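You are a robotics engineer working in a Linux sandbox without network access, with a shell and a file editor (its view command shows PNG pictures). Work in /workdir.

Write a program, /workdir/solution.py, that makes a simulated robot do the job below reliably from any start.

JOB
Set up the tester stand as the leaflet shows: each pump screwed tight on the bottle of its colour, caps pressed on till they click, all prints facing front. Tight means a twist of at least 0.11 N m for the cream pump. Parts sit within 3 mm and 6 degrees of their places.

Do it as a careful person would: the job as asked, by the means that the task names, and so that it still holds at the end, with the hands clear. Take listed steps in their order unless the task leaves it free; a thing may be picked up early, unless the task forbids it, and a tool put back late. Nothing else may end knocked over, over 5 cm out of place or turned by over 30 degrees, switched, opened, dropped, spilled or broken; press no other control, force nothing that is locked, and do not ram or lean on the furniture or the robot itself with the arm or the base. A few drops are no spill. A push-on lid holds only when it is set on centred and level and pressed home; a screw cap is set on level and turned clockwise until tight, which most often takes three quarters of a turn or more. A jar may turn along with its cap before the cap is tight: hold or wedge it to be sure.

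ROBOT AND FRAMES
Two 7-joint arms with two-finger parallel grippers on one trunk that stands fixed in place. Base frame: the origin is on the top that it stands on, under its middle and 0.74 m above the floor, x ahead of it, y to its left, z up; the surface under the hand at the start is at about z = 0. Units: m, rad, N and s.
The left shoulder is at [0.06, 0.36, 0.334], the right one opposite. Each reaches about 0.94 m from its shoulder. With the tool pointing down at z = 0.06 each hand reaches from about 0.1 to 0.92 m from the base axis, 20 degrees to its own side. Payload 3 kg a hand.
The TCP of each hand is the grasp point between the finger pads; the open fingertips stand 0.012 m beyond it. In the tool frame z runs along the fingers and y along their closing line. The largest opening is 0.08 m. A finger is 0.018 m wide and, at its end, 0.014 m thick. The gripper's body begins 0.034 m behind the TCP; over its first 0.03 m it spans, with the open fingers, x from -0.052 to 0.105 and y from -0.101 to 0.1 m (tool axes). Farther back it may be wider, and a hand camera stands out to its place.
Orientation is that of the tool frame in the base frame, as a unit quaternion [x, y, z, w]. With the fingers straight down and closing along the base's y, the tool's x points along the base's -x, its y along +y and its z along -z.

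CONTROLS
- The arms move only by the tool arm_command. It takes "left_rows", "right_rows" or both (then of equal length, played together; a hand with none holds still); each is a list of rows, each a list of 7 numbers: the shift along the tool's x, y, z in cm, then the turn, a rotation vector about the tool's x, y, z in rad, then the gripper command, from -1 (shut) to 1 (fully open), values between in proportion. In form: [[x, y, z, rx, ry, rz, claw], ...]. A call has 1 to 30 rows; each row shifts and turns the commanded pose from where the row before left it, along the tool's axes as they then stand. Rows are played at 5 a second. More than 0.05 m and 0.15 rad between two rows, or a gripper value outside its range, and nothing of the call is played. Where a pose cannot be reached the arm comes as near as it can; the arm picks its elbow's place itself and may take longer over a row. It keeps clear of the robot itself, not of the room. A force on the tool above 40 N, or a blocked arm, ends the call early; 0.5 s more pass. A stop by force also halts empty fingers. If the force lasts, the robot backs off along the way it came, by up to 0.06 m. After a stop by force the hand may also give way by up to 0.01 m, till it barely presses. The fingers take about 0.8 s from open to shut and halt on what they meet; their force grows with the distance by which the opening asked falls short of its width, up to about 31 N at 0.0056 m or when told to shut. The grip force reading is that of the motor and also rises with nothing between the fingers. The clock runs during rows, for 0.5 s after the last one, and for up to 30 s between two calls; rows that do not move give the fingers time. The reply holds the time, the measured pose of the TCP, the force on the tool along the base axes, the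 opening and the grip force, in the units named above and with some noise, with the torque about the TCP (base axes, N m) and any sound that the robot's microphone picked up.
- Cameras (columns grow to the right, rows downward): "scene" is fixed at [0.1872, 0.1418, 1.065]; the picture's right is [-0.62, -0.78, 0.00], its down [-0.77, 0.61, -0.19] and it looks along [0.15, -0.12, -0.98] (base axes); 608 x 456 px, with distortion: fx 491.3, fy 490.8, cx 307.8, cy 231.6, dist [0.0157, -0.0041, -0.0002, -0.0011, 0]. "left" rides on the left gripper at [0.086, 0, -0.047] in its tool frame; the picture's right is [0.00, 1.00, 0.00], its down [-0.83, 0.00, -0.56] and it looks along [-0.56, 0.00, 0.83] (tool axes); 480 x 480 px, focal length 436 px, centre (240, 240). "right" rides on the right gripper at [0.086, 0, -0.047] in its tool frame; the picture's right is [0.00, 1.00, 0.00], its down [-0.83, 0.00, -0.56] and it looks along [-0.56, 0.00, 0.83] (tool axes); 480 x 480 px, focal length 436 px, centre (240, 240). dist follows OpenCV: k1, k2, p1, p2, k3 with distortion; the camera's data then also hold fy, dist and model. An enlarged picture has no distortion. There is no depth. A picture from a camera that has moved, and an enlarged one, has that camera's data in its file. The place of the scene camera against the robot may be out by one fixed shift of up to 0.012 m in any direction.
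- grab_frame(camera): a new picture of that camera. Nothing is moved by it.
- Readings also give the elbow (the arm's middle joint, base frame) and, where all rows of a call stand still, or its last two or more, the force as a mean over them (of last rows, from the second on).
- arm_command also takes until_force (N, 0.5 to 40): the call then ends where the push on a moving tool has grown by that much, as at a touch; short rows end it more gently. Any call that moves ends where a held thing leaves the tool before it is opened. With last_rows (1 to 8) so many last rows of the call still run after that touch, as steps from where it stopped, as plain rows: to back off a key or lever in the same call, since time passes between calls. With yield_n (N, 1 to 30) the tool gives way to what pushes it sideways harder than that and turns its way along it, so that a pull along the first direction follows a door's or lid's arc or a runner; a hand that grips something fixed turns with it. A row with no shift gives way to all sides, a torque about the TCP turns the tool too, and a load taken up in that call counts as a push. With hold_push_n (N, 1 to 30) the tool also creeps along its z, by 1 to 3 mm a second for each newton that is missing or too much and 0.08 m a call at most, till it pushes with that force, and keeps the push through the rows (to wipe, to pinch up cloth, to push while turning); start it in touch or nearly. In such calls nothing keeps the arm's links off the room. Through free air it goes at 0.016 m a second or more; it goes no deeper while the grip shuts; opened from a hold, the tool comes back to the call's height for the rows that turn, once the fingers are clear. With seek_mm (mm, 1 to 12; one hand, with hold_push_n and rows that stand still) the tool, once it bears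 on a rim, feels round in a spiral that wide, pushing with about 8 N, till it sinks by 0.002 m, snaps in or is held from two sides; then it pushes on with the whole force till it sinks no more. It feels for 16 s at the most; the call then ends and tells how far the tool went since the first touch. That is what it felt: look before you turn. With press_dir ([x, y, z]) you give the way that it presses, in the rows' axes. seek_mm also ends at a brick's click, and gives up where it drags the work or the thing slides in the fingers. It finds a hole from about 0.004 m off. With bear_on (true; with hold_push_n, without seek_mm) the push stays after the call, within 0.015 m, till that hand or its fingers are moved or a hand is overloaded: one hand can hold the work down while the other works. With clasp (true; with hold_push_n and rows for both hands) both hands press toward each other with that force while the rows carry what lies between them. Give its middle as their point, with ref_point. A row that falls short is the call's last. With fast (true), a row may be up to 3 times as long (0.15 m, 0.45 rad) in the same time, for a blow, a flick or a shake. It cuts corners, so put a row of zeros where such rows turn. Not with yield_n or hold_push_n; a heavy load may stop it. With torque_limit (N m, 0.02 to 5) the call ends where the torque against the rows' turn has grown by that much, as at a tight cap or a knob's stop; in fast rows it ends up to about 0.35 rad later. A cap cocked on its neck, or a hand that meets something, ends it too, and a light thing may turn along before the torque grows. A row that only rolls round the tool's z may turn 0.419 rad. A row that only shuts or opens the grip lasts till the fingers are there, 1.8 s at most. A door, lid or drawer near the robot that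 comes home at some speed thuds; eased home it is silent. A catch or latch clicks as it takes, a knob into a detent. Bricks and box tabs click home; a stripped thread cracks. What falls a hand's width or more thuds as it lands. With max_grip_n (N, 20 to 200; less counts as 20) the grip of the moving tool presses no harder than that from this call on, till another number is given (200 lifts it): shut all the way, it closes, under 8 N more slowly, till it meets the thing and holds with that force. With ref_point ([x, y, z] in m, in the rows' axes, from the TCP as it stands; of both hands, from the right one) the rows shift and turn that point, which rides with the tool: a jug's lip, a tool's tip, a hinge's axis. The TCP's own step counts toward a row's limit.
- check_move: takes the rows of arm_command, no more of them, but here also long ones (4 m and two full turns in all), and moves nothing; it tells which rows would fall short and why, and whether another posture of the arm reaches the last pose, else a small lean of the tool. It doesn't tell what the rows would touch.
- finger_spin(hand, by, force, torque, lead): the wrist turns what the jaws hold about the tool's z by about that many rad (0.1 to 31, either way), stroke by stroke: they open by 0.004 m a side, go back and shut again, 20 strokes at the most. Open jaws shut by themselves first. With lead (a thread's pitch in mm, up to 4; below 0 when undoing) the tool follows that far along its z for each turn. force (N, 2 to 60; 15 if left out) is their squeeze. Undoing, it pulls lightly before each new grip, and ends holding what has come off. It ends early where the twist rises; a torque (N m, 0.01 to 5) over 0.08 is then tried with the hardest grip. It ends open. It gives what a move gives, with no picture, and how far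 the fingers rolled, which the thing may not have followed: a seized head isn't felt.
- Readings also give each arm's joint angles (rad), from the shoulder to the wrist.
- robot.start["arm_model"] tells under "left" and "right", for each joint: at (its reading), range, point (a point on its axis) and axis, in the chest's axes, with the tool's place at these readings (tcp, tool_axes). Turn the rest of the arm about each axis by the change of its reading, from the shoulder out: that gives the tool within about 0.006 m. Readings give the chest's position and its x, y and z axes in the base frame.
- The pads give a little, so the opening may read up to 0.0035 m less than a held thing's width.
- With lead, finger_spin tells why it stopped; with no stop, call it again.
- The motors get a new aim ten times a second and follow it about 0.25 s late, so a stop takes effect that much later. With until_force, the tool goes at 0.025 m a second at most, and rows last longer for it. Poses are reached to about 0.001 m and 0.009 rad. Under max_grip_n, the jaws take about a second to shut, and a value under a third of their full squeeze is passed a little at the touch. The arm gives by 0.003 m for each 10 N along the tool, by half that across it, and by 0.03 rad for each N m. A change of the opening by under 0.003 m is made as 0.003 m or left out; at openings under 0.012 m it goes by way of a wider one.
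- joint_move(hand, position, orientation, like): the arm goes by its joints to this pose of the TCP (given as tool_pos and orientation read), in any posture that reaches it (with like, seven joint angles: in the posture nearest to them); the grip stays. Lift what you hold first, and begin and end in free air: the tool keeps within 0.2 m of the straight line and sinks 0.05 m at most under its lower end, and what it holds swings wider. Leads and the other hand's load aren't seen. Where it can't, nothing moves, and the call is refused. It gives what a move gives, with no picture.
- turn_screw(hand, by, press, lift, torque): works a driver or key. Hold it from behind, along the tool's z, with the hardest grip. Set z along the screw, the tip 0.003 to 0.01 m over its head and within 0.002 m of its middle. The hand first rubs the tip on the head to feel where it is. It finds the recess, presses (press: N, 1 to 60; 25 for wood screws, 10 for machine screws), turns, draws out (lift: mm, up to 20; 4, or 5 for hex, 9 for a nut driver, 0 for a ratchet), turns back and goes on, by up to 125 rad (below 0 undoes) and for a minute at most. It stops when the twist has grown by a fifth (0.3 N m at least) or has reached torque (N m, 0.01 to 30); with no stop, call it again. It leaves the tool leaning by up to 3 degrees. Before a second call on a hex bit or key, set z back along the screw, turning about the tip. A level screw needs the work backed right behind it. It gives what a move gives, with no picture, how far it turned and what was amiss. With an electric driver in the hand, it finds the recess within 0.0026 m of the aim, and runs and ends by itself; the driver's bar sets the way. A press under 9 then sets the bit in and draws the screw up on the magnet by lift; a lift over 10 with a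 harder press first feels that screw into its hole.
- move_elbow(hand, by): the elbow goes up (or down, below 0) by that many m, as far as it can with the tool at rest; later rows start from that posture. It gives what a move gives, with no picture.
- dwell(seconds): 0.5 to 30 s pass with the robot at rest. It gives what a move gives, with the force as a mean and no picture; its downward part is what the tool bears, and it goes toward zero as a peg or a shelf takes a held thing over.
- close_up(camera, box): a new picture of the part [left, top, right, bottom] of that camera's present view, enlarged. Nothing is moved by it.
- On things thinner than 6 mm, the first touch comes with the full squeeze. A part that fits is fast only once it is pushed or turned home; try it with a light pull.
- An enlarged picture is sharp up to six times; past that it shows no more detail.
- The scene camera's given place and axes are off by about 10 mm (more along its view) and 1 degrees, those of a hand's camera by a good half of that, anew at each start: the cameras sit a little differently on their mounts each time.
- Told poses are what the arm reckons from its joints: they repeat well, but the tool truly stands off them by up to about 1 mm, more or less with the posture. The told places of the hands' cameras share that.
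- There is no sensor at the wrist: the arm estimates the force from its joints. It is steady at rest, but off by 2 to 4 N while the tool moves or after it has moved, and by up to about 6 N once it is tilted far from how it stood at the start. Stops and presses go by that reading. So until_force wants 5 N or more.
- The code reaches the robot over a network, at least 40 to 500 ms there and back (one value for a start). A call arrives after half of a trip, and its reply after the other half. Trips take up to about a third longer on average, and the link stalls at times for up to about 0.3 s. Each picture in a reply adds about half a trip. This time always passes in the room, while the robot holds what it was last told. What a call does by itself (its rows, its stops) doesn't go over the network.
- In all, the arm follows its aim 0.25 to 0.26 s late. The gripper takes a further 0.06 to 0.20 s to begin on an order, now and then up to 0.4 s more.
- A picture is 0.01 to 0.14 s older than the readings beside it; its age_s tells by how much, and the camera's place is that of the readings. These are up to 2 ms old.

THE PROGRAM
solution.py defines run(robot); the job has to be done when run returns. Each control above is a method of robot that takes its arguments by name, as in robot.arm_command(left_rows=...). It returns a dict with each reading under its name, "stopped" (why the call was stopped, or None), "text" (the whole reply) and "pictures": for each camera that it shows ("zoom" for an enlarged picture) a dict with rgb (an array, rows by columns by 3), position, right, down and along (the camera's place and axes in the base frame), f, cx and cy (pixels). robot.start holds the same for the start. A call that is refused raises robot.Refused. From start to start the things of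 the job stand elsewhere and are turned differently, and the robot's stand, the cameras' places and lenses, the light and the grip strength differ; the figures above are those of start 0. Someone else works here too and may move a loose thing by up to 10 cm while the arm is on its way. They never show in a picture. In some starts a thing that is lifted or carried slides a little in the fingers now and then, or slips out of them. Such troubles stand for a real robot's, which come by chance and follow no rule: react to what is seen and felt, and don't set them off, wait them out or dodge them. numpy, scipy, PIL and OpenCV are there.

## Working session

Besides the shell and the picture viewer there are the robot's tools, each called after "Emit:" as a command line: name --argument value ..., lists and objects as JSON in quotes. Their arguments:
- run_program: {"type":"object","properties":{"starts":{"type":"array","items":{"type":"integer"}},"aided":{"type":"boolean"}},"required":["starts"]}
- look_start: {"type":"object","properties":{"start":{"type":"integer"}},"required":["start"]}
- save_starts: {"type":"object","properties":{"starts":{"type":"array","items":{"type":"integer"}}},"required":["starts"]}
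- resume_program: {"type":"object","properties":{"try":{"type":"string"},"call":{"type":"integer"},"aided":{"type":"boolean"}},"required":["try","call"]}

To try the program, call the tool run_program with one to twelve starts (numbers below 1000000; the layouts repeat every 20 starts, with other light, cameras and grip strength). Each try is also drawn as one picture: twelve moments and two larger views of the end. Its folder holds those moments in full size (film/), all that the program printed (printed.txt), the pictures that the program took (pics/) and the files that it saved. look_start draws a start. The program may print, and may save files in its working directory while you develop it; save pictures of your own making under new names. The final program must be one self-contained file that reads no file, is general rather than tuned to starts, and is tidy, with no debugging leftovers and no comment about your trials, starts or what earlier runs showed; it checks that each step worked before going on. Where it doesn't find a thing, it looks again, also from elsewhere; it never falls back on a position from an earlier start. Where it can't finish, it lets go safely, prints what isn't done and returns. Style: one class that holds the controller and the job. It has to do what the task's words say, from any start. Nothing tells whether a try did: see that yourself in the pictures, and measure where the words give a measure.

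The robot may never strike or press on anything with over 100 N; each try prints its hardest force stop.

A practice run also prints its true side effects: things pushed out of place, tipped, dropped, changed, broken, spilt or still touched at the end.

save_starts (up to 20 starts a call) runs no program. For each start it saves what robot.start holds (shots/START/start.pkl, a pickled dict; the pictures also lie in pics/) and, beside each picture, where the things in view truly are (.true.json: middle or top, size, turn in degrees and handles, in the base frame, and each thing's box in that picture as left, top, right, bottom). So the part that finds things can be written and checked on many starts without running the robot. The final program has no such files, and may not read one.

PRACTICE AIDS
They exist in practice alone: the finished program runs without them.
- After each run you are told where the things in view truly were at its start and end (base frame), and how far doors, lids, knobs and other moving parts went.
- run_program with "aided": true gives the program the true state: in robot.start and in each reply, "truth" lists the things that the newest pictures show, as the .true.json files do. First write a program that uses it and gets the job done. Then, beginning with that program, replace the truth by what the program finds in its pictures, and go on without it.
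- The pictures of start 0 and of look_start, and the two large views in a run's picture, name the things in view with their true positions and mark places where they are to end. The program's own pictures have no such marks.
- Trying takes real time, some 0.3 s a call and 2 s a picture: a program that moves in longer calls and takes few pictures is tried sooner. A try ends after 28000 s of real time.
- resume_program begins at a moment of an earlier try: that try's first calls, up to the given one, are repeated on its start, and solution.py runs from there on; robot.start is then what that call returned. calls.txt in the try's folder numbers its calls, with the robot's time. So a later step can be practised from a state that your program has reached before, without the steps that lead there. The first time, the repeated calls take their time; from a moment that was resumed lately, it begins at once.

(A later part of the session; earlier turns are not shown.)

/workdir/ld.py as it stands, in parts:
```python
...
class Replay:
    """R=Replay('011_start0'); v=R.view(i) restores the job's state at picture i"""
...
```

```bash
cd /workdir && cat src/20_robot.py
```

```text
class Setback(Exception):
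    """A step did not work out; it may be tried again."""


class NoWay(Setback):
    """No plan was found; nothing has moved."""


class TesterStandJob:
    """The controller of both arms and the job."""

    def __init__(self, robot):
        self.robot = robot
        self.readings = robot.start
        self.arms = {hand: self.model_arm(hand) for hand in HANDS}
        self.fixtures = np.vstack([POLE] + [np.column_stack([arm.centres, arm.radii + 0.022])[arm.links == 0]
                                            for arm in self.arms.values()])
        self.mount = {camera: np.eye(4) for camera in (*HANDS, "scene")}
        self.table_colour = {}
        self.random = np.random.default_rng(1)
        self.things = {}
        for kind, colour in (("stand", "slate"), ("room", None), ("leaflet", None), ("rest", "wood"),
                             ("rack", "wood"), ("card", "teal"), ("block", "yellow")):
            self.add_thing(kind, kind, colour)
        for colour in COLOURS:
            self.add_thing(f"{colour} bottle", "bottle", colour)
            self.add_thing(f"{colour} pump", "pump", colour)
        for number in (1, 2, 3):
            self.add_thing(f"cap {number}", "cap", "white")
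        self.stand = self.things["stand"]
        self.active, self.clicked = None, False
        self.floor = TALLEST  # the arms keep above it while it is not known where things stand

    def add_thing(self, name, kind, colour):
        self.things[name] = Record(name=name, kind=kind, colour=colour, shape=SHAPES[kind],
                                   pose=None, last_seen=None, seat=None, stage=0, votes=None)

    # The arms' geometry

    def model_arm(self, hand):
        """An arm's joints at the start, and balls round its links with 15 mm to spare."""
        start = self.robot.start
        model = start["arm_model"][hand]
        chest = shift(*start["chest position"])
        points, axes = apply(chest, np.array(model["point"])), unit(np.array(model["axis"]))
        tool = chest @ frame(model["tcp"], turn_of(np.array(model["tool_axes"]).T))
        shoulder, _, upper, elbow, wrist, _, flange = points
        back, up = unit(axes[4] * (axes[4] @ (elbow - wrist))), -tool[:3, 2]
        bulge = unit(np.cross(up, flange - wrist)) * -np.sign(shoulder[1])
        balls = [(0, shoulder * [1, 1, z], 0.072) for z in (0.25, 0.45, 0.68)]
        balls += [(0, shoulder * [1, 1, 0] - [back_by, 0, -0.01], 0.09) for back_by in (0.015, 0.07)]
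        balls += [(1, shoulder + axes[1] * side, 0.07) for side in (-0.06, 0.06)]
        balls += [(2, shoulder + (upper - shoulder) * part, 0.062) for part in (0.3, 0.55, 0.8)]
        balls += [(3, elbow + axes[3] * side, 0.062) for side in (-0.055, 0.055)]
        balls += [(4, wrist + back * way, 0.062) for way in (0.3, 0.23)]
        balls += [(5, wrist + back * way + bulge * out, 0.045)
                  for way, out in ((0.17, 0.04), (0.115, 0.07), (0.06, 0.08), (0, 0.08))]
        balls += [(6, wrist + bulge * 0.01, 0.058)]
        balls += [(6, flange + up * way, 0.05) for way in (0.1, 0.145)]
        return Record(hand=hand, zero=np.array(model["at"]), limits=np.array(model["range"]),
                      easy_limits=np.array(model["range"]) + [0.12, -0.12],
                      points=points, axes=axes, tool=tool, base=shoulder * [1, 1, 0],
                      links=np.array([ball[0] for ball in balls]),
                      centres=np.array([ball[1] for ball in balls]),
                      radii=np.array([ball[2] for ball in balls]) + 0.015,
                      opening=OPEN, load=None, grasp=None, firm_grasp=None, held_width=0.0, park=None,
                      above=None, origin=None, visited=[], shunned=[], refused=[])

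    @staticmethod
    def link_poses(arm, postures):
        """How each link has moved since the start."""
        poses = [np.broadcast_to(np.eye(4), postures.shape[:-1] + (4, 4))]
        for point, axis, angles in zip(arm.points, arm.axes, np.moveaxis(postures - arm.zero, -1, 0)):
            joint = poses[0].copy()
            joint[..., :3, :3] = about(axis, angles)
            joint[..., :3, 3] = point - joint[..., :3, :3] @ point
            poses.append(poses[-1] @ joint)
        return np.stack(poses, -3)

    def tool_at(self, arm, postures):
        return self.link_poses(arm, postures)[..., 7, :, :] @ arm.tool

    @staticmethod
    def postures_for(arm, pose):
        """The postures that reach a tool pose, for many angles of the last joint."""
        axes, points = arm.axes, arm.points
        last = np.arange(*arm.limits[6], 0.04) - arm.zero[6]
        whole, back = pose[:3, :3] @ arm.tool[:3, :3].T, about(axes[6], -last)
        turn = whole @ back
        offset = turned(whole, points[6] - back @ points[6] - arm.tool[:3, 3]) + pose[:3, 3]
        span = length(turn @ points[4] + offset - points[0])
        fore, upper = points[4] - points[3], points[0] - points[3]
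        cosine = (fore @ fore + upper @ upper - span ** 2) / (2 * length(fore) * length(upper))
        shoulder = turned(undone(turn), points[0] - offset) - points[4]
        middle, found = arm.limits.mean(1), []
        for elbow_sign, wrist_sign in product((1, -1), repeat=2):
            bend = angle_about(axes[3], fore, upper) + elbow_sign * np.arccos(np.clip(cosine, -1, 1))
            elbow = about(axes[3], bend)
            *wrist, exists = two_angles(axes[4], axes[5], shoulder,
                                        turned(undone(elbow), upper) - fore, wrist_sign)
            rest = turn @ undone(elbow @ about(axes[4], wrist[0]) @ about(axes[5], wrist[1]))
            for sign in (1, -1):
                *swing, _ = two_angles(axes[0], axes[1], axes[2], rest @ axes[2], sign)
                twist = undone(about(axes[0], swing[0]) @ about(axes[1], swing[1])) @ rest
                angles = [*swing, angle_about(axes[2], axes[1], twist @ axes[1]), bend, *wrist, last]
                postures = (np.stack(angles, -1) + arm.zero - middle + np.pi) % (2 * np.pi) - np.pi + middle
                inside = (postures > arm.limits[:, 0] + 0.115) & (postures < arm.limits[:, 1] - 0.115)
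                found.append(postures[exists & (abs(cosine) < 0.985) & inside.all(1)])
        return np.concatenate(found)

    @staticmethod
    def hand_balls(opening, load=None, grasp=None):
        """Balls round the fingers, the hand and its load, in the tool frame."""
        half = opening / MM / 2
        parts = [grid(xs, (-half - out, half + out), zs, radius) for xs, out, zs, radius in FINGER] + [HAND]
        for low, high in load.shape.boxes / MM if load else ():
            radius = max(6, min(high - low) / 2)
            balls = grid(*(np.linspace(a + radius * 0.7, b - radius * 0.7, int((b - a) / radius / 2.5) + 2)
                           for a, b in zip(low, high)), radius)
            balls[:, :2] *= 0.6 if load.shape.round else 1
            parts.append(np.column_stack([apply(inverse(grasp), balls[:, :3]), balls[:, 3]]))
        return np.concatenate(parts)

    def arm_balls(self, arm, postures, carried):
        """Centres and radii of an arm's balls and of those that its tool carries."""
        links = self.link_poses(arm, postures)
        own = links[..., arm.links, :, :]
        centres = np.concatenate([turned(own[..., :3, :3], arm.centres) + own[..., :3, 3],
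                                  apply(links[..., 7, :, :] @ arm.tool, carried[:, :3])], -2)
        return centres, np.append(arm.radii, carried[:, 3])

    def carried_by(self, arm):
        return self.hand_balls(self.width(arm), arm.load, arm.grasp)

    def other(self, arm):
        return self.arms[HANDS[1 - HANDS.index(arm.hand)]]

    # Clearance

    def room_gaps(self, centres, radii, skip=(), floor=-1.0, within=0.06):
        """How far each ball stays off the things and above a floor; at most within."""
        points = centres.reshape(-1, 3)
        radii = np.broadcast_to(radii, centres.shape[:-1]).ravel()
        gaps = np.minimum(points[:, 2] - radii - floor, within)
        held = [arm.load for arm in self.arms.values()]
        for thing in self.things.values():
            if thing.pose is None or any(thing is spared for spared in (*skip, *held)):
                continue
            local, boxes = (points - thing.pose[:3, 3]) @ thing.pose[:3, :3], thing.shape.boxes
            if thing.shape.round:
                local = np.column_stack([length(local[:, :2]), 0 * radii, local[:, 2]])
            outside = np.maximum(boxes[:, 0].min(0) - local, local - boxes[:, 1].max(0)).max(1)
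            near = np.flatnonzero(outside - radii < within)
            local = local[near, None]
            apart = length(np.maximum(np.maximum(boxes[:, 0] - local, local - boxes[:, 1]), 0))
            gaps[near] = np.minimum(gaps[near], apart.min(1, initial=1) - radii[near])
        return gaps.reshape(centres.shape[:-1])

    def hand_gaps(self, poses, carried, skip=()):
        """The least gaps of the hand in some poses: to the room, and to the zone round the
        robot's fixed parts in which the arm tends to hold back."""
        centres = apply(poses, carried[:, :3])
        apart = (cdist(centres.reshape(-1, 3), self.fixtures[:, :3]) - self.fixtures[:, 3]).min(1)
        return (self.room_gaps(centres, carried[:, 3], skip, self.floor).min(),
                (apart.reshape(len(poses), -1) - carried[:, 3]).min())

    def clearance(self, arm, postures, carried, skip=(), partner=None):
        """The least gap of each posture to the room and the robot. partner is the other
        arm's posture, if not its present one."""
        other = self.other(arm)
        centres, radii = self.arm_balls(arm, postures, carried)
        links = np.append(arm.links, np.full(len(carried), 7))
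        moving, outer, inner = links >= 2, links >= 5, links <= 2
        moved = centres[:, moving]
        gaps = self.room_gaps(moved, radii[moving], skip, self.floor).min(1)
        fixed, sizes = self.arm_balls(other, self.posture(other) if partner is None else partner,
                                      self.carried_by(other))
        fixed = np.vstack([fixed, POLE[:, :3], self.robot.start["pictures"]["scene"]["position"]])
        sizes = np.concatenate([sizes + 0.007, POLE[:, 3], [0.06]])
        points = moved.reshape(-1, 3)
        near = (np.maximum(points.min(0) - fixed, fixed - points.max(0)).max(1) - sizes) < 0.13
        apart = (cdist(points, fixed[near]) - sizes[near]).min(1, initial=1)
        gaps = np.minimum(gaps, (apart.reshape(len(postures), -1) - radii[moving]).min(1))
        for first, second, spare in ((outer, inner, 0.01), (links == 7, (links == 4) | (links == 3), 0.0)):
            apart = length(centres[:, first, None] - centres[:, None, second])
            gaps = np.minimum(gaps, (apart - radii[first, None] - radii[second]).min((1, 2)) + spare)
        return gaps

    # Readings and plain moves

    def call(self, control, **arguments):
        """Calls the robot, and keeps track of what the hands hold."""
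        reply = getattr(self.robot, control)(**arguments)
        if "left_tool_pos" in reply:
            self.readings = reply
        self.clicked |= "snap" in (reply.get("heard") or "")
        for arm in self.arms.values():
            if arm.load:
                thing = arm.load
                thing.pose = self.tool(arm) @ inverse(arm.grasp)
                if "left the tool" in (reply.get("stopped") or "") or self.width(arm) < 0.9 * arm.held_width - 0.002:
                    arm.load = None
                    self.lose(thing)
                    raise Setback(f"the {thing.name} slipped out of the fingers")
        if "passed its limit" in (reply.get("stopped") or ""):
            raise Setback("a hand met something hard")
        return reply

    def lose(self, thing):
        """Forgets a thing's pose, but not where to look for it."""
        if thing.pose is not None:
            thing.last_seen = self.middle(thing) * [1, 1, 0]
        thing.pose, thing.stage = None, 0

    def tool(self, arm):
        return frame(self.readings[f"{arm.hand}_tool_pos"],
                     Rotation.from_quat(self.readings[f"{arm.hand}_orientation"]).as_rotvec())

    def posture(self, arm):
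        return np.array(self.readings[f"{arm.hand}_joint angles"])

    def width(self, arm):
        return self.readings[f"{arm.hand}_gripper_width"]

    def play(self, arm, steps, **options):
        """Plays rows of a shift (m) and a turn, in the tool's axes."""
        claw = float(np.clip(2 * arm.opening / OPEN - 1, -1, 1))
        rows = [[*map(float, np.multiply(step, [100] * 3 + [1] * 3)), claw] for step in steps]
        for first in range(0, len(rows), 30):
            reply = self.call("arm_command", **{f"{arm.hand}_rows": rows[first:first + 30]}, **options)
            if reply["stopped"]:
                break
        return reply

    def steps_to(self, arm, pose, stride):
        start = self.tool(arm)
        way, turn = pose[:3, 3] - start[:3, 3], turn_of(inverse(start) @ pose)
        count = int(max(length(way) / stride, length(turn) / 0.12)) + 1
        return [np.append(way @ (start @ spin(*turn * index / count))[:3, :3], turn) / count
                for index in range(count)]

    def glide(self, arm, pose, stride=0.01, touch=None):
        """Moves the tool in a straight line; with touch, till it meets that force.
        Tells whether it was stopped."""
        options = {"until_force": touch} if touch else {}
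        return bool(self.play(arm, self.steps_to(arm, pose, stride) + [np.zeros(6)], **options)["stopped"])

    def blocked(self, arm, pose, force=7):
        """Moves slowly to a pose, and tells whether something is in the way. The force is only
        an estimate, so a stop counts once it comes twice at the same place."""
        for tries in range(6):
            before = self.tool(arm)
            if not self.glide(arm, pose, 0.005, touch=force):
                return False
            if tries and length((self.tool(arm) - before)[:3, 3]) < 0.003:
                break
        return True

    def approach(self, arm, pose, thing=None):
        """Moves slowly to a pose. If something is in the way, the thing there has to be looked for afresh."""
        start = self.posture(arm)
        if self.blocked(arm, pose):
            arm.shunned.append(start)
            if thing:
                self.lose(thing)
            raise Setback(f"the {arm.hand} hand met something on its way down")

    def settle(self, arm, pose, point=np.zeros(3)):
        """Moves to a pose close by, till a point of the tool frame is right where it belongs."""
        for tries in range(4):
            miss = length(apply(pose, point[None]) - apply(self.tool(arm), point[None]))[0]
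            if miss < (0.0006 if tries < 3 else 0.003):
                return
            self.glide(arm, pose)
        arm.shunned.append(self.posture(arm))
        raise Setback(f"the {arm.hand} arm falls {miss / MM:.0f} mm short of its aim")

    def set_fingers(self, arm, opening):
        arm.opening = opening
        self.play(arm, [np.zeros(6)])

    def rise(self, arm, height):
        self.glide(arm, shift(z=height) @ self.tool(arm))

    # Planning

    def strain(self, arm, postures):
        """How awkward postures are: near their limits, twisted, leaning far back, far from the
        present one, or like one that led to trouble."""
        room = np.minimum(postures - arm.limits[:, 0], arm.limits[:, 1] - postures)
        return (1.5 * np.exp(-room / 0.15).sum(-1) + 0.25 * postures[:, 2] ** 2 + 0.15 * postures[:, 4] ** 2
                + 5 * np.maximum(-1.15 - postures[:, 1], 0) + 0.15 * abs(postures - self.posture(arm)) @ [1, 1, 1, 1, 1, 1, 0.4]
                + sum(4 * np.exp(-length(postures - other) ** 2) for other in arm.shunned))

    @staticmethod
    def leeway(arm):
        """How much of its safety margins an arm may give up to go on with a part that it holds."""
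        return 0.004 if arm.load else 0.0

    def best_posture(self, arm, poses, carried, skip=(), partner=None, extra=None):
        """The least awkward posture at the first pose from which the arm follows the others
        clear of everything, as (cost, posture). extra adds to the cost of postures."""
        tracks = []
        for pose in poses:
            postures = self.postures_for(arm, pose)
            if not len(postures):
                return None
            if tracks:
                apart = cdist(tracks[-1], postures)
                keep = apart.min(1) < 0.65
                tracks = [track[keep] for track in tracks]
                postures = postures[apart.argmin(1)[keep]]
            tracks.append(postures)
        costs = np.mean([self.strain(arm, track) for track in tracks], 0) + (extra(tracks[0]) if extra else 0)
        costs += 4 * np.maximum(length(np.diff(tracks, axis=0)) - 0.2, 0).sum(0)
        order = np.argsort(costs)
        for batch in (order[:16:2], order[16::4][:24]):
            if not len(batch):
                break
            gaps = self.clearance(arm, tracks[0][batch], carried, skip, partner)
            fits = gaps > 0.008 - self.leeway(arm)
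            total = costs[batch] + 30 * np.maximum(0.03 - gaps, 0)
            for track in tracks[1:]:
                gaps = self.clearance(arm, track[batch], self.hand_balls(OPEN)[-5:-1], skip, partner)
                fits &= gaps > 0.002 - self.leeway(arm)
                total += 30 * np.maximum(0.02 - gaps, 0)
            if fits.any():
                best = np.where(fits, total, np.inf).argmin()
                return total[best], tracks[0][batch[best]]
        return None

    def passable(self, arm, ends, margin):
        """A test for postures on a route: they keep a margin, which tapers to what the route's
        ends have, and hold a bottle about as upright as those do."""
        carried = self.carried_by(arm)
        margins = self.clearance(arm, ends, carried)

        def lean(postures):
            bottle = arm.load and arm.load.kind == "bottle"
            return (self.tool_at(arm, postures) @ inverse(arm.grasp))[:, 2, 2] if bottle else np.ones(len(postures))

        def test(postures):
            need = np.minimum(margin, (margins + 3 * margin * abs(postures[:, None] - ends) @ LEVERS).min(1))
            return (self.clearance(arm, postures, carried) > need - 0.003) & (lean(postures) > lean(ends).min() - 0.25)

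        return test

    @staticmethod
    def advance(arm, start, goal, passable):
        """The posture up to which a move by the joints gets on its way to the goal."""
        line = np.linspace(start, goal, int(abs(goal - start) @ LEVERS / 0.03) + 3)
        for first in range(1, len(line), 12):
            blocked = np.flatnonzero(~passable(line[first:first + 12]))
            if len(blocked):
                goal = line[max(0, first + blocked[0] - 3)]
                break
        legs = np.array([(start, goal), (goal, start)])
        return start if any(length(legs - leg).max(1).min() < 0.4 for leg in arm.refused) else goal

    def waypoints(self, arm, start, goal, scatter):
        """Postures to steer for between two others: likely ones, then scattered ones. These do
        not lean far back, as the robot would then pick another place for the elbow."""
        found = arm.visited[-12:]
        for end in (start, goal):
            pose = self.tool_at(arm, end)
            inward = unit((arm.base - pose[:3, 3]) * [1, 1, 0])
            for up, back in ((0.07, 0), (0.16, 0), (0.1, 0.12), (0.1, -0.12), (0.28, 0)):
                postures = self.postures_for(arm, shift(*up * UP + back * inward) @ pose)
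                if len(postures):
                    found.append(postures[length(postures - end).argmin()])
        for blend in np.linspace(start, goal, 5):
            for shoulder, elbow in ((-0.3, 2.2), (-0.7, 2.4), (-1.2, 2.3), (0.0, 1.7)):
                found.append([blend[0] + blend[2], shoulder, 0, elbow, 0, np.pi - elbow - shoulder, blend[6]])
        found = np.array(sorted(found, key=lambda posture: length(posture - start) + length(posture - goal)))
        strays = found[self.random.integers(len(found), size=scatter)] + self.random.normal(0, 0.6, (scatter, 7))
        strays[:, 1] = np.clip(strays[:, 1], -0.85, 1.1)
        return np.clip(np.vstack([goal, found, strays]), *arm.easy_limits.T)

    def way_out(self, arm, end, passable):
        """Branches of short moves that lead from a route's end toward more room."""
        branches = [[end]]
        for _ in range(6):
            tip = branches[-1][-1]
            near = np.clip(tip + self.random.normal(0, 0.04 / LEVERS, (40, 7)), *arm.easy_limits.T)
            gaps = self.clearance(arm, np.vstack([tip, near]), self.carried_by(arm))
            best = near[gaps[1:].argmax()]
            if gaps[0] < min(0.04, gaps.max()) and self.advance(arm, tip, best, passable) is best:
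                branches.append(branches[-1] + [best])
            if gaps[0] > 0.04:
                break
        return branches

    def effort(self, arm, path):
        """The length of a path of postures; a load counts for more the higher it is carried."""
        postures = np.linspace(path[:-1], path[1:], 7, axis=1).reshape(-1, 7)
        places = self.tool_at(arm, postures)[:, :3, 3]
        risk = bool(arm.load) * (1 + np.maximum(places[1:, 2] - places[[0, -1], 2].max(), 0) / 0.05)
        return length(np.diff(places, axis=0)) @ risk + 0.3 * (abs(np.diff(path, axis=0)) @ LEVERS + 0.1).sum()

    def shortened(self, arm, path, passable):
        """A path without the corners that it does not need; with a load, the others are drawn in."""
        path = list(path)
        for turn in range(25 if arm.load else 1):
            index = 1
            while index < len(path) - 1:
                before, corner, after = path[index - 1:index + 2]
                nearer = corner + self.random.random((8, 7)) ** 3 * ((before + after) / 2 - corner)
                nearer = np.clip(nearer + self.random.normal(0, 0.02 / LEVERS, (8, 7)), *arm.easy_limits.T)
                options = [[before, after]] + [[before, other, after] for other in (nearer if turn else ())]
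                efforts = [self.effort(arm, option) for option in (*options, [before, corner, after])]
                for option in (options[k] for k in np.argsort(efforts)[:4] if efforts[k] < efforts[-1]):
                    if all(self.advance(arm, *leg, passable) is leg[1] for leg in zip(option, option[1:])):
                        path[index - 1:index + 2] = option
                        break
                index += path[index] is not after
        return path

    def route(self, arm, goal):
        """Postures that lead to the goal clear of everything. Two trees of moves grow from its
        ends till they meet; with a load, the best of a few such meetings is taken."""
        start, paths = self.posture(arm), []
        for margin, scatter in ((0.025, 80), (0.014, 200), (0.008, 500)):
            passable = self.passable(arm, np.array([start, goal]), margin)
            if self.advance(arm, start, goal, passable) is goal:
                return [goal]
            trees = [self.way_out(arm, end, passable) for end in (start, goal)]
            for count, target in enumerate(self.waypoints(arm, start, goal, scatter)):
                branches = {}
                for side in (count % 2, 1 - count % 2):
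                    nearest = min(trees[side], key=lambda branch: abs(branch[-1] - target) @ LEVERS)
                    aim, target = target, self.advance(arm, nearest[-1], target, passable)
                    branches[side] = nearest + [target]
                    if length(target - nearest[-1]) > 0.1:
                        trees[side].append(branches[side])
                if target is aim:
                    paths.append(self.shortened(arm, branches[0][:-1] + branches[1][::-1], passable))
                    if not arm.load or len(paths) % 3 == 0:
                        break
            best = min(paths, key=partial(self.effort, arm), default=None)
            if best and (not arm.load or margin < 0.02 or self.effort(arm, best) < 1 + self.effort(arm, [start, goal])):
                return best[1:]
        arm.shunned.append(goal)
        raise NoWay(f"the {arm.hand} arm finds no clear way")

    def swing(self, arm, goal, depth=0):
        """One leg of a route, in pieces that stay near a straight line and are short close to things;
        tells whether the robot took it as asked. With a load, a piece that it refuses may pass in halves."""
        start = self.posture(arm)
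        poses = self.tool_at(arm, np.linspace(start, goal, 9))
        places = poses[:, :3, 3]
        straight = (length(places - np.linspace(places[0], places[-1], 9)).max() < 0.15
                    and places[:, 2].min() > min(places[[0, -1], 2]) - 0.035)
        room = self.room_gaps(apply(poses[2:-2], HAND[:, :3]), HAND[:, 3], floor=0, within=0.1).min()
        if depth > 2 or (straight and (room > 0.09 or abs(goal - start).max() < 0.8)):
            try:
                reply = self.call("joint_move", hand=arm.hand, position=places[-1].tolist(),
                                  orientation=Rotation.from_matrix(poses[-1, :3, :3]).as_quat().tolist(),
                                  like=goal.tolist())
                if reply["stopped"]:
                    arm.refused.append(np.array([start, goal]))
                    raise Setback(f"the {arm.hand} arm was stopped on its way: {reply['stopped']}")
                asked, reached = self.arm_balls(arm, np.array([goal, self.posture(arm)]), HAND)[0]
                return length(asked - reached).max() < 0.05
            except self.robot.Refused:
                if depth > 2 or not arm.load:
                    return False
        return self.swing(arm, (start + goal) / 2, depth + 1) and self.swing(arm, goal, depth + 1)

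    def travel(self, arm, goal):
        """Brings an arm to a posture, by another route where a leg is refused."""
        for _ in range(4):
            for posture in self.route(arm, goal) if abs(goal - self.posture(arm)).max() > 0.02 else ():
                arm.above = None
                arm.visited.append(self.posture(arm))
                if not self.swing(arm, posture):
                    arm.refused.append(np.array([self.posture(arm), posture]))
                    break
            else:
                arm.above = self.tool(arm)
                return
        arm.shunned.append(goal)
        raise NoWay(f"the {arm.hand} arm's moves are refused")

    def parking(self, arm):
        """A posture out of the other arm's way: swung out to its own side, or else folded."""
        if arm.park is None:
            bends = [(swing, -0.55, 2.4) for swing in (-1.6, -2.0, -1.2)]
            bends += [(swing, -1.15, 2.35) for swing in (0, 0.3, -1.6, -0.8)]
            postures = np.array([(swing, shoulder, 0, elbow, 0, np.pi - elbow - shoulder, 0)
                                 for swing, shoulder, elbow in bends])
            gaps = self.clearance(arm, postures, self.hand_balls(OPEN), partner=postures[0])
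            arm.park = postures[np.minimum(gaps, 0.045).argmax()]
        return arm.park

    def take_turn(self, arm, posture):
        """Gets the other arm out of the way and brings this one to a posture."""
        other, self.active = self.other(arm), arm
        if not other.load and abs(self.parking(other) - self.posture(other)).max() > 0.15:
            self.travel(other, self.parking(other))
        self.travel(arm, posture)
```

```bash
cd /workdir && cat r_cardfall.py; echo ------; cat r_go.py; echo -----; cat mkres.py; echo -----; cat ld.py; echo -----; cat t97.py; echo ----; cat dev.py; echo ----; cat r_full.py; ls runs | tail -30
```

```text
class Fall(Dev):
    dropped = False
    def hover(self, arm, seat, base):
        th = arm.load
        if th.kind == "card" and not self.dropped:
            self.dropped = True
            way = self.way_in(th, seat, base, arm, arm.grasp)
            other = self.other(arm); self.travel(other, self.parking(other))
            path = [self.posture(arm)] + self.route(arm, way.posture); u = self.rng.uniform(0.1, 0.95) * (len(path) - 1); k = int(u)
            q = path[k] + (path[k + 1] - path[k]) * (u - k)
            ahead = unit((self.tool_at(arm, q + (path[k + 1] - path[k]) * 0.02) - self.tool_at(arm, q))[:3, 3] * [1, 1, 0])
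            self.travel(arm, q); v = self.rng.uniform(0.008, 0.022)
            self.glide(arm, shift(*-ahead * v * 1.5) @ self.tool(arm))
            row = [*map(float, ahead @ self.tool(arm)[:3, :3] * v * 100), 0, 0, 0]
            arm.load = None; where = self.middle(th)
            self.call("arm_command", **{f"{arm.hand}_rows": [row + [-1]] * 2 + [row + [-0.6]] + [[0, 0, 0, 0, 0, 0, -0.6]] * 6})
            arm.opening = 0.016; self.lose(th)
            self.say("DROP from", apply(inverse(self.stand.pose), where[None])[0].round(2))
            raise Setback("dropped")
        return super().hover(arm, seat, base)
    def steps(self):
        return [s for s in super().steps() if s.thing.kind in ("bottle", "card") or "survey" in s.aim or "on its bottle" in s.aim]
    def survey(self, views=()):
        if not self.dropped: return super().survey(views)
        for x, y in [(-0.22, 0.08), (-0.15, -0.2), (0.12, -0.1)]:
            self.look_at((self.stand.pose @ shift(x, y))[:3, 3], 0.44, leans=(0, 15))
        self.snapshot("scene")
        t = [t for e in self.log[-7:] for t in e["truth"] if t["name"] == "poster card"][-1:]
        self.say("CARD", [(apply(inverse(self.stand.pose), np.array([c["centre"]]))[0].round(3), c["tilt"]) for c in t])
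        raise KeyError
def run(robot):
    j = make(robot, Fall); j.rng = np.random.default_rng(int(abs(robot.start["pictures"]["scene"]["position"][0]) * 1e5))
    try:
        j.say("LEFT", j.work())
    except KeyError:
        pass
    except Exception:
        traceback.print_exc(file=sys.stdout)
    finally:
        j.save()
------
def run(robot):
    j = revive(robot)
    try:
        j.say("LEFT", j.work())
    except Exception:
        traceback.print_exc(file=sys.stdout)
    finally:
        j.save()
-----
# mkres.py RUN PICINDEX|end tail.py : builds solution.py with the job's state at that picture baked in
import pickle,sys,base64,zlib,subprocess
run,i,tail=sys.argv[1:4]
d=pickle.load(open(f'runs/{run}/log.pkl','rb')); st=d['end'] if i=='end' else d['log'][int(i)]['state']
start={k:v for k,v in d['start'].items() if k not in('truth','text')}
blob=base64.b64encode(zlib.compress(pickle.dumps((start,st)))).decode()
open('res_tmp.py','w').write(f'''
def revive(robot):
    import base64, zlib
    start, st = pickle.loads(zlib.decompress(base64.b64decode("{blob}")))
    spy = Spy(robot); spy.start = start; j = spy.job = Dev(spy)
    j.mount = dict(st['mount']); j.table_colour = dict(st['table'])
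    for k, (p, stage, votes, seen) in st['things'].items():
        t = j.things[k]; t.pose, t.stage, t.votes, t.last_seen = p, stage, votes, seen
    j.furnish(); j.floor = 0.0
    j.call("dwell", seconds=0.5)
    for h, (l, g, o) in st['arms'].items():
        a = j.arms[h]; a.load, a.grasp, a.opening, a.firm_grasp, a.held_width = j.things[l] if l else None, g, o, g, j.width(a)
    return j
''')
subprocess.run(['./build.sh','dev.py','res_tmp.py',tail])
-----
import pickle,time,lg,glob,json,sys
exec(''.join(open(f).read() for f in sorted(glob.glob('src/[1-8]*.py'))))
np.set_printoptions(precision=4,suppress=True,linewidth=170)
class Fake:
    class Refused(Exception): pass
    def __init__(s,start): s.start=start
    def grab_frame(s,camera): return {'pictures':{camera:s.start['pictures'][camera]}}
def job(s): return TesterStandJob(Fake(pickle.load(open(f'shots/{s}/start.pkl','rb'))))
def show(j,v,things=None,sc=1,poses=None):
    im=cv2.resize(np.clip(v.raw,0,255).astype(np.uint8),None,fx=sc,fy=sc,interpolation=cv2.INTER_CUBIC)
    for k,th in enumerate(things or j.things.values()):
        pose=th.pose if poses is None else poses[k]
        if pose is None or not th.colour: continue
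        for P,col in((j.outline(v,th,pose)[0],(255,0,0)),(j.inner_lines(v,th,pose)[0],(0,80,255))):
            for u in (j.project(v,P)[0]+.5)*sc-.5: cv2.circle(im,(int(u[0]*16),int(u[1]*16)),12,col,-1,cv2.LINE_AA,4)
    return im
exec(open('dev.py').read())
class Replay:
    """R=Replay('011_start0'); v=R.view(i) restores the job's state at picture i"""
    def __init__(s,run):
        s.d=pickle.load(open(f'runs/{run}/log.pkl','rb')); s.log=s.d['log']; s.fake=Fake(s.d['start']); s.j=Dev(s.fake); s.j.readings=s.log[0]['readings']
    def restore(s,st):
        j=s.j; j.mount=dict(st['mount']); j.table_colour=dict(st['table'])
        for k,(p,pl,fr,*ls) in st['things'].items():
            if k in j.things: t=j.things[k]; t.pose,t.stage,t.last_seen=p,int(pl),(ls or [None])[0]; t.votes=fr.copy() if isinstance(fr,np.ndarray) else np.array([fr or 0.,0,-10,-10][:len(t.shape.twins)])
        if j.stand.pose is not None: j.furnish()
        for h,(l,g,o) in st['arms'].items(): a=j.arms[h]; a.load,a.grasp,a.opening=j.things[l] if l else None,g,o; a.firm_grasp=g
    def view(s,i,restore=True):
        e=s.log[i]; j=s.j
        if restore: s.restore(e['state'])
        j.readings=e['readings']; j.truth=e['truth']
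        pic={**e['pic'],'rgb':cv2.imdecode(np.frombuffer(e['pic']['rgb'],np.uint8),1)}
        s.fake.grab_frame=lambda camera:{'pictures':{camera:pic}}
        v=TesterStandJob.snapshot(j,e['cam']); v.truth=e['truth']; return v
    def index(s): return ' '.join(f"{i}:{e['n']}{e['cam'][0]}:{e['by']}" for i,e in enumerate(s.log))
-----
from ld import *
# card: located in the first survey and after slips
runs=sys.argv[1:]
for run in runs:
    R=Replay(run); j=R.j; card=j.things['card']
    groups=[]; cur=[]
    for i,e in enumerate(R.log):
        if e['by'].split('<')[1] in('calibrate','survey','search') : cur.append(i)
        elif cur: groups.append(cur); cur=[]
    for g in groups[:6]:
        if R.log[g[-1]]['state']['things']['card'][0] is not None: continue
        for n in ([len(g)] if g is groups[0] else [k for k in (2,3,10,17,24) if k<=len(g)]):
            views=[R.view(i) for i in g[:n]]
            st=R.log[min(g[-1]+1,len(R.log)-1)]['state']; R.restore(st); card.pose=None
            card.last_seen=None if g is groups[0] else np.zeros(3)
            for v in views: v.masks={}
            j.truth=[t for v in views for t in v.truth]
            t=time.time(); ok=TesterStandJob.locate(j,card,views)
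            if ok: some=j.best_views(card,views,card.pose)
            print(run,g[0],n,ok,ok and f"merit {j.merit(card,some,card.pose):.2f} credit {j.credit(card,some,card.pose):.2f} {j.err(card)}",ok and (j.confirm(card,views),j.err(card)),f"{time.time()-t:.0f}s",flush=True)
----


import pickle, time, traceback, sys
np.set_printoptions(precision=4, suppress=True, linewidth=170)
TRUE_NAME = {"bottle": "hand cream bottle", "pump": "cream pump", "cap": "dust cap", "block": "price block",
             "card": "poster card", "rack": "pump rack", "rest": "card rest"}
TRUE_MID = {"bottle": .0475, "pump": -.01, "cap": .0145, "block": .013, "card": .09, "rack": .037, "rest": .016}
class Dev(TesterStandJob):
    def __init__(self, robot):
        super().__init__(robot); self.log = []; self.calls = []; self.n = 0; self.truth = []; self.t0 = time.time(); self.cpu = time.process_time()
    def say(self, *a):
        print(f"[{self.n} {self.readings['time']:.0f}s]", *a); self.note(*a)
    def note(self, *a):
        print(f"[{self.n} {self.readings['time']:.0f}s p{len(self.log)}]", *a, file=open("notes.txt", "a"))
    def back_out(self):
        self.note("SETBACK", sys.exc_info()[1]); super().back_out()
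    def call(self, control, **k):
        try:
            return super().call(control, **k)
        except self.robot.Refused as e:
            self.calls.append(dict(n=self.n, control=control, hand=k.get("hand"), by="REFUSED", k=k, before=self.posture(self.arms[k.get("hand", "left")]), p=len(self.log), state=self.state(), reply={a: b for a, b in self.readings.items() if a not in ("pictures", "truth", "text", "arm_model")}))
            self.note("REFUSED", control, str(e)[:200]); raise
    def heard_reply(self, control, k, reply):
        self.n += 1; self.reply = reply
        hand = k.get("hand") or next((h for h in HANDS if f"{h}_rows" in k), None)
        if hand and "time" in reply:
            by = "<".join(f.name for f in traceback.extract_stack()[::-1] if f.name not in ("heard_reply", "f", "call", "play"))[:45]
            self.calls.append(dict(n=self.n, control=control, hand=hand, by=by, k=k, before=self.posture(self.arms[hand]), p=len(self.log), reply={a: b for a, b in reply.items() if a not in ("pictures", "truth", "text")}))
            print(self.n, f"{reply['time']:.0f}s p{len(self.log)}", hand[0], control[:5], by, reply[f"{hand}_tool_pos"], "F", reply[f"{hand}_contact_force"], "w", reply[f"{hand}_gripper_width"], (reply["stopped"] or "")[:90], reply.get("heard") or "", file=open("moves.txt", "a"))
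        if reply.get("stopped") and not ("until_force" in k and "as much as was asked" in reply["stopped"]):
            (self.note if control == "finger_spin" or "seek_mm" in k else self.say)("STOP", control, reply["stopped"][:130])
        if "seek_mm" in k: self.note("SEEK", reply["stopped"], {a: b for a, b in reply.items() if not a.startswith(("left", "right", "chest")) and a not in ("pictures", "truth", "text", "stopped")})
        if reply.get("heard"): (self.note if reply["heard"] == "snap" else self.say)("heard", reply["heard"])
        if control == "grab_frame": self.truth = reply.get("truth") or []
    def snapshot(self, camera):
        v = super().snapshot(camera); pic = self.reply["pictures"][camera]
        self.log.append(dict(n=self.n, cam=camera, by=sys._getframe(1).f_code.co_name + "<" + sys._getframe(2).f_code.co_name,
            pic={**pic, "rgb": cv2.imencode(".png", np.asarray(pic["rgb"]))[1].tobytes()}, truth=self.truth,
            readings={k: x for k, x in self.readings.items() if k not in ("pictures", "text", "truth", "arm_model")}, state=self.state()))
        v.truth = self.truth
        return v
    def measure_load(self, arm, base):
        firm = arm.firm_grasp; th = arm.load
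        seen = super().measure_load(arm, base); d = inverse(firm) @ arm.grasp
        self.note("   load", len(self.log) - 1, th.name, "SLID" if firm is not arm.firm_grasp else "", (d[:3, 3] / MM).round(1), (turn_of(d) / DEGREE).round(1), self.err(th), "base", ((seen - base.pose)[:2, 3] / MM).round(1))
        return seen
    def attempt(self, step):
        super().attempt(step); th = step.thing
        if th.stage >= step.stage: self.note("done", step.aim, self.active and self.active.hand, self.err(th), [t.name for t in self.missing()] or "")
    def locate(self, thing, views):
        ok = super().locate(thing, views)
        if thing.last_seen is not None: self.note("   locate", thing.name, ok and (f"up {thing.pose[2, :3].round(2)} merit {self.merit(thing, views, thing.pose):.2f}", self.err(thing)))
        return ok
    def take(self, thing, arm, grasp, way):
        self.note("   take", thing.name, arm.hand, "up", thing.pose[2, :3].round(2), "grasp", (grasp[:3, 3] / MM).round(), grasp[:3, 2].round(2), f"cost {way.cost:.1f} top {way.top:.3f} votes", thing.votes.round(1))
        super().take(thing, arm, grasp, way)
    def set_down(self, arm, way):
        self.say("   set_down", arm.load.name, way.spot[:3, 3], way.spot[2, :3].round(2)); super().set_down(arm, way)
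    def drag(self, thing, arm, posture, poses):
        self.say("   drag", thing.name, arm.hand, *((inverse(self.stand.pose) @ p)[:3, 3].round(3) for p in poses[1:3]), f"lean {np.arccos(-poses[1][2, 2]) / DEGREE:.0f}"); super().drag(thing, arm, posture, poses)
    def clings(self, arm, thing):
        c = super().clings(arm, thing)
        if c: self.say("   CLINGS", thing.name, self.err(thing))
        return c
    def state(self):
        return dict(mount=dict(self.mount), table=dict(self.table_colour),
                    things={k: (t.pose, t.stage, None if t.votes is None else t.votes.copy(), t.last_seen) for k, t in self.things.items()},
                    arms={h: (a.load and a.load.name, a.grasp, a.opening) for h, a in self.arms.items()})
    def err(self, thing, truth=None):
        c = [t for t in (self.truth if truth is None else truth) if t["name"] == TRUE_NAME.get(thing.kind)]
        if not c or thing.pose is None: return ""
        mid = (thing.pose @ shift(z=TRUE_MID[thing.kind]))[:3, 3]
        t = min(c, key=lambda t: length(mid - t["centre"]))
        dy = (yaw_of(thing.pose) / DEGREE - t["yaw"] + 180) % 360 - 180
        return f"err {np.round((mid - t['centre']) / MM, 1)}" + (f" yaw {dy:.1f}" if thing.kind in ("bottle", "block", "card", "rack", "rest") else "") + f" tilt {tilt_of(thing.pose) / DEGREE:.1f}/{t['tilt']}"
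    def save(self):
        pickle.dump(dict(log=self.log, calls=self.calls, end=self.state(), start={k: v for k, v in self.robot.start.items() if k != "pictures"} | {"pictures": {"scene": {"position": self.robot.start["pictures"]["scene"]["position"]}}}), open("log.pkl", "wb"))
        self.say(f"real {time.time() - self.t0:.0f}s cpu {time.process_time() - self.cpu:.0f}s pictures {len(self.log)}")
class Spy:
    def __init__(self, robot): self.r = robot; self.start = robot.start; self.Refused = robot.Refused; self.job = None
    def __getattr__(self, name):
        def f(**k):
            reply = getattr(self.r, name)(**k); self.job.heard_reply(name, k, reply); return reply
        return f
def make(robot, cls=Dev):
    spy = Spy(robot); spy.job = cls(spy); return spy.job
----
def run(robot):
    j = make(robot)
    try:
        j.say("LEFT", j.work())
    except Exception:
        traceback.print_exc(file=sys.stdout)
    finally:
        j.save()
039_start2128
039_start2129
039_start2130
039_start2131
040_start2121
041_start2126
042_start2132
042_start2133
042_start2134
042_start2135
042_start2136
042_start2137
042_start2138
042_start2139
042_start2140
042_start2141
042_start2142
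042_start2143
043_start2144
043_start2145
043_start2146
043_start2147
043_start2148
043_start2149
043_start2150
043_start2151
043_start2152
043_start2153
043_start2154
043_start2155
```

```bash
cd /workdir && cp -r src src_044 && cat rv.py && cat > t104.py <<'E'
from ld import *
rows=[]
for s in (2144,2145,2146,2147,2151,2152):
    R=Replay(f'043_start{s}')
    rows.append(np.hstack([cv2.resize(cv2.imdecode(np.frombuffer(e['pic']['rgb'],np.uint8),1),(260,260),interpolation=cv2.INTER_AREA) for e in R.log[-7:]]))
    print(s,[t for e in R.log[-7:] for t in e['truth'] if t['name']=='poster card'][-1])
cv2.imwrite('pics/a.png',np.vstack(rows)[...,::-1])
E
OMP_NUM_THREADS=1 python t104.py
```

```text
# rv.py RUN ncols scale idx..   (overlay = the state just after that picture was used)
from ld import *
R=Replay(sys.argv[1])
if len(sys.argv)<3: print(R.index()); sys.exit()
ims=[]; idx=[int(i)%len(R.log) for i in sys.argv[4:]]
for i in idx:
    v=R.view(i); nxt=R.log[i+1]['state'] if i+1<len(R.log) else R.d['end']
    held=[a.load for a in R.j.arms.values() if a.load]; R.restore(nxt)
    for a in R.j.arms.values():
        if a.load and a.load in held: a.load.pose=R.j.tool(a)@inverse(a.grasp)
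        elif a.load: a.load.pose=R.log[i]['state']['things'][a.load.name][0]
    ims.append(show(R.j,v))
lg.mont(ims,'pics/a.png',int(sys.argv[2]),float(sys.argv[3]),[f"{i} n{R.log[i]['n']} {R.log[i]['by']}" for i in idx])
2144 {'name': 'poster card', 'centre': [0.398, -0.094, 0.075], 'size': [0.2, 0.004, 0.18], 'yaw': -45.0, 'tilt': 34, 'foot_top_z': [0.0, 0.15]}
2145 {'name': 'poster card', 'centre': [0.458, -0.087, 0.049], 'size': [0.2, 0.004, 0.18], 'yaw': -85.0, 'tilt': 58, 'foot_top_z': [0.0, 0.099]}
2146 {'name': 'poster card', 'centre': [0.472, 0.017, 0.025], 'size': [0.2, 0.004, 0.18], 'yaw': -92.0, 'tilt': 76, 'foot_top_z': [0.0, 0.05]}
2147 {'name': 'poster card', 'centre': [0.446, -0.022, 0.064], 'size': [0.2, 0.004, 0.18], 'yaw': -45.0, 'tilt': 45, 'foot_top_z': [-0.001, 0.129]}
2151 {'name': 'poster card', 'centre': [0.504, 0.189, 0.075], 'size': [0.2, 0.004, 0.18], 'yaw': 180.0, 'tilt': 90, 'foot_top_z': [0.0, 0.151]}
2152 {'name': 'poster card', 'centre': [0.429, 0.102, 0.026], 'size': [0.2, 0.004, 0.18], 'yaw': -55.0, 'tilt': 93, 'foot_top_z': [0.0, 0.052]}
```

View /workdir/pics/a.png

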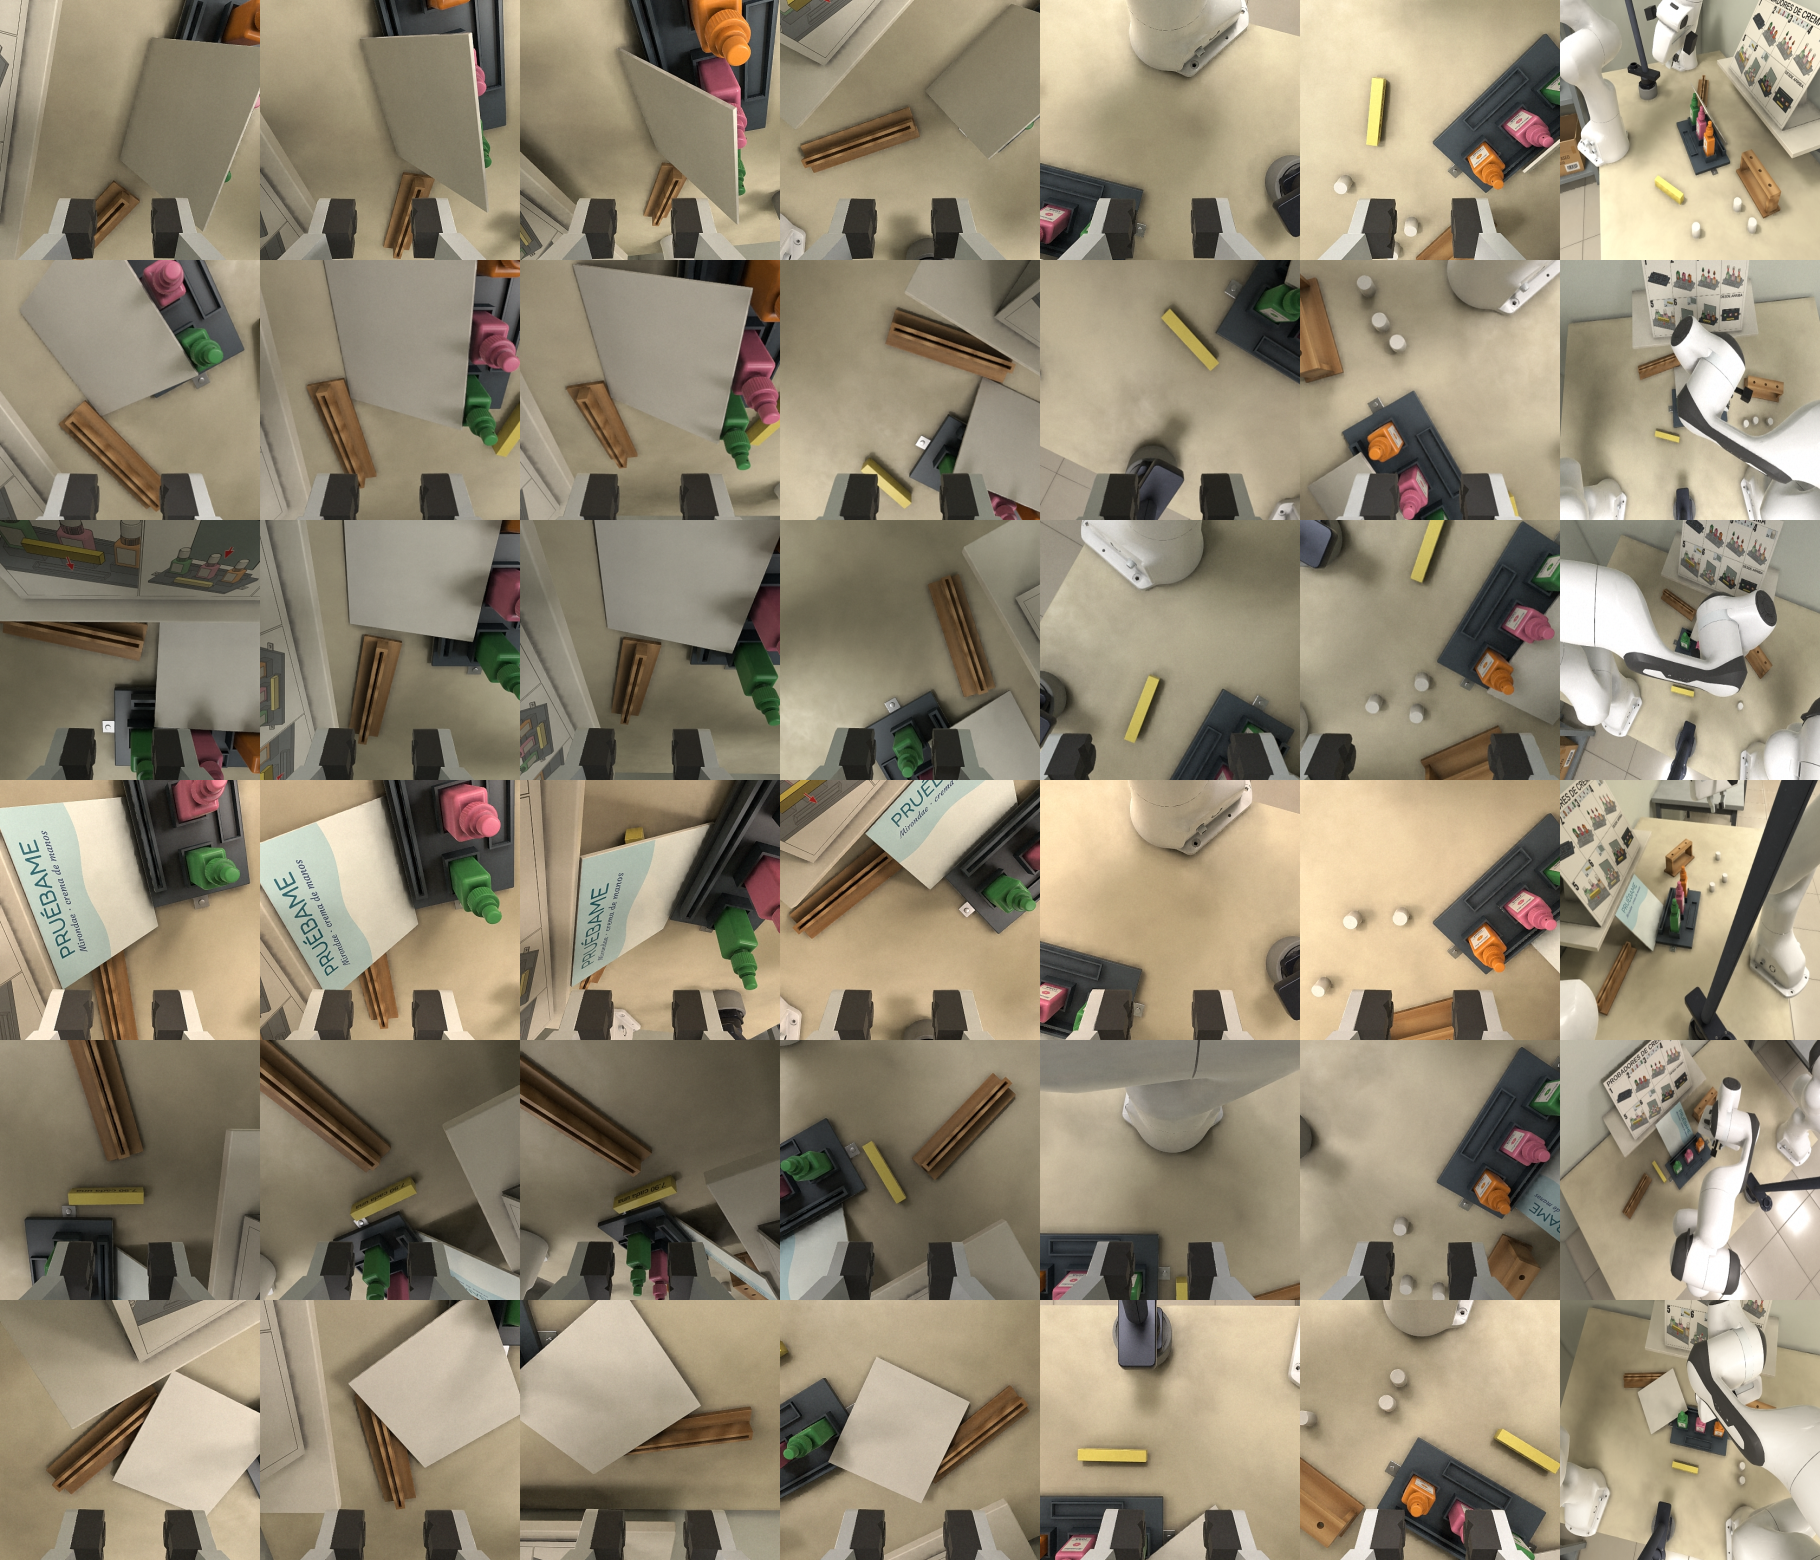

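```bash
cd /workdir && grep -l "card in its slot" runs/*/notes.txt | wc -l; grep -H "slipped" runs/*/printed.txt | sed 's/printed.txt:Setback: the //; s/slipped.*//' | awk '{print $NF}' | sed 's#.*/##' | sort | uniq -c; grep -H "card slipped" runs/*/notes.txt runs/*/printed.txt | cut -c1-140; echo; grep -h "left the tool" runs/0[2-4]*/moves.txt | awk '{print $5,$6}' | cut -c1-40 | sort | uniq -c | sort -rn
```

```text
106
      2 1
      3 2
      2 3
     29 block
     29 bottle
      5 card
      1 pump
runs/019_start36/notes.txt:[548 1161s p99] SETBACK the card slipped out of the fingers
runs/030_start2055/notes.txt:[1100 2330s p274] SETBACK the card slipped out of the fingers
runs/034_start2101/notes.txt:[607 1345s p119] SETBACK the card slipped out of the fingers
runs/039_start2126/notes.txt:[523 1153s p97] SETBACK the card slipped out of the fingers
runs/042_start2135/notes.txt:[593 1258s p106] SETBACK the card slipped out of the fingers
runs/019_start36/printed.txt:Setback: the card slipped out of the fingers.
runs/030_start2055/printed.txt:Setback: the card slipped out of the fingers.
runs/034_start2101/printed.txt:Setback: the card slipped out of the fingers.
runs/039_start2126/printed.txt:Setback: the card slipped out of the fingers.
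runs/042_start2135/printed.txt:Setback: the card slipped out of the fingers.

     13 arm_c glide<lift<take<take<fetch<install
      7 joint swing<travel<take_turn<hover<set_i
      5 joint swing<travel<take_turn<set_down<se
      5 arm_c glide<lift<lift<take<take<fetch<in
      4 joint swing<travel<take_turn<hover<hover
      4 joint swing<swing<travel<take_turn<hover
      4 arm_c glide<lift<take<take<relocate<free
      4 arm_c glide<lift<lift<take<take<relocate
      3 arm_c glide<blocked<lift<take<take<fetch
      2 joint swing<travel<hover<set_in<install<
      2 joint swing<swing<swing<travel<take_turn
      1 joint swing<swing<swing<swing<travel<tak
      1 joint swing<swing<swing<swing<travel<hov
      1 arm_c glide<hover<hover<set_in<install<a
      1 arm_c glide<blocked<lift<take<take<reloc
      1 arm_c glide<blocked<approach<set_down<se
```

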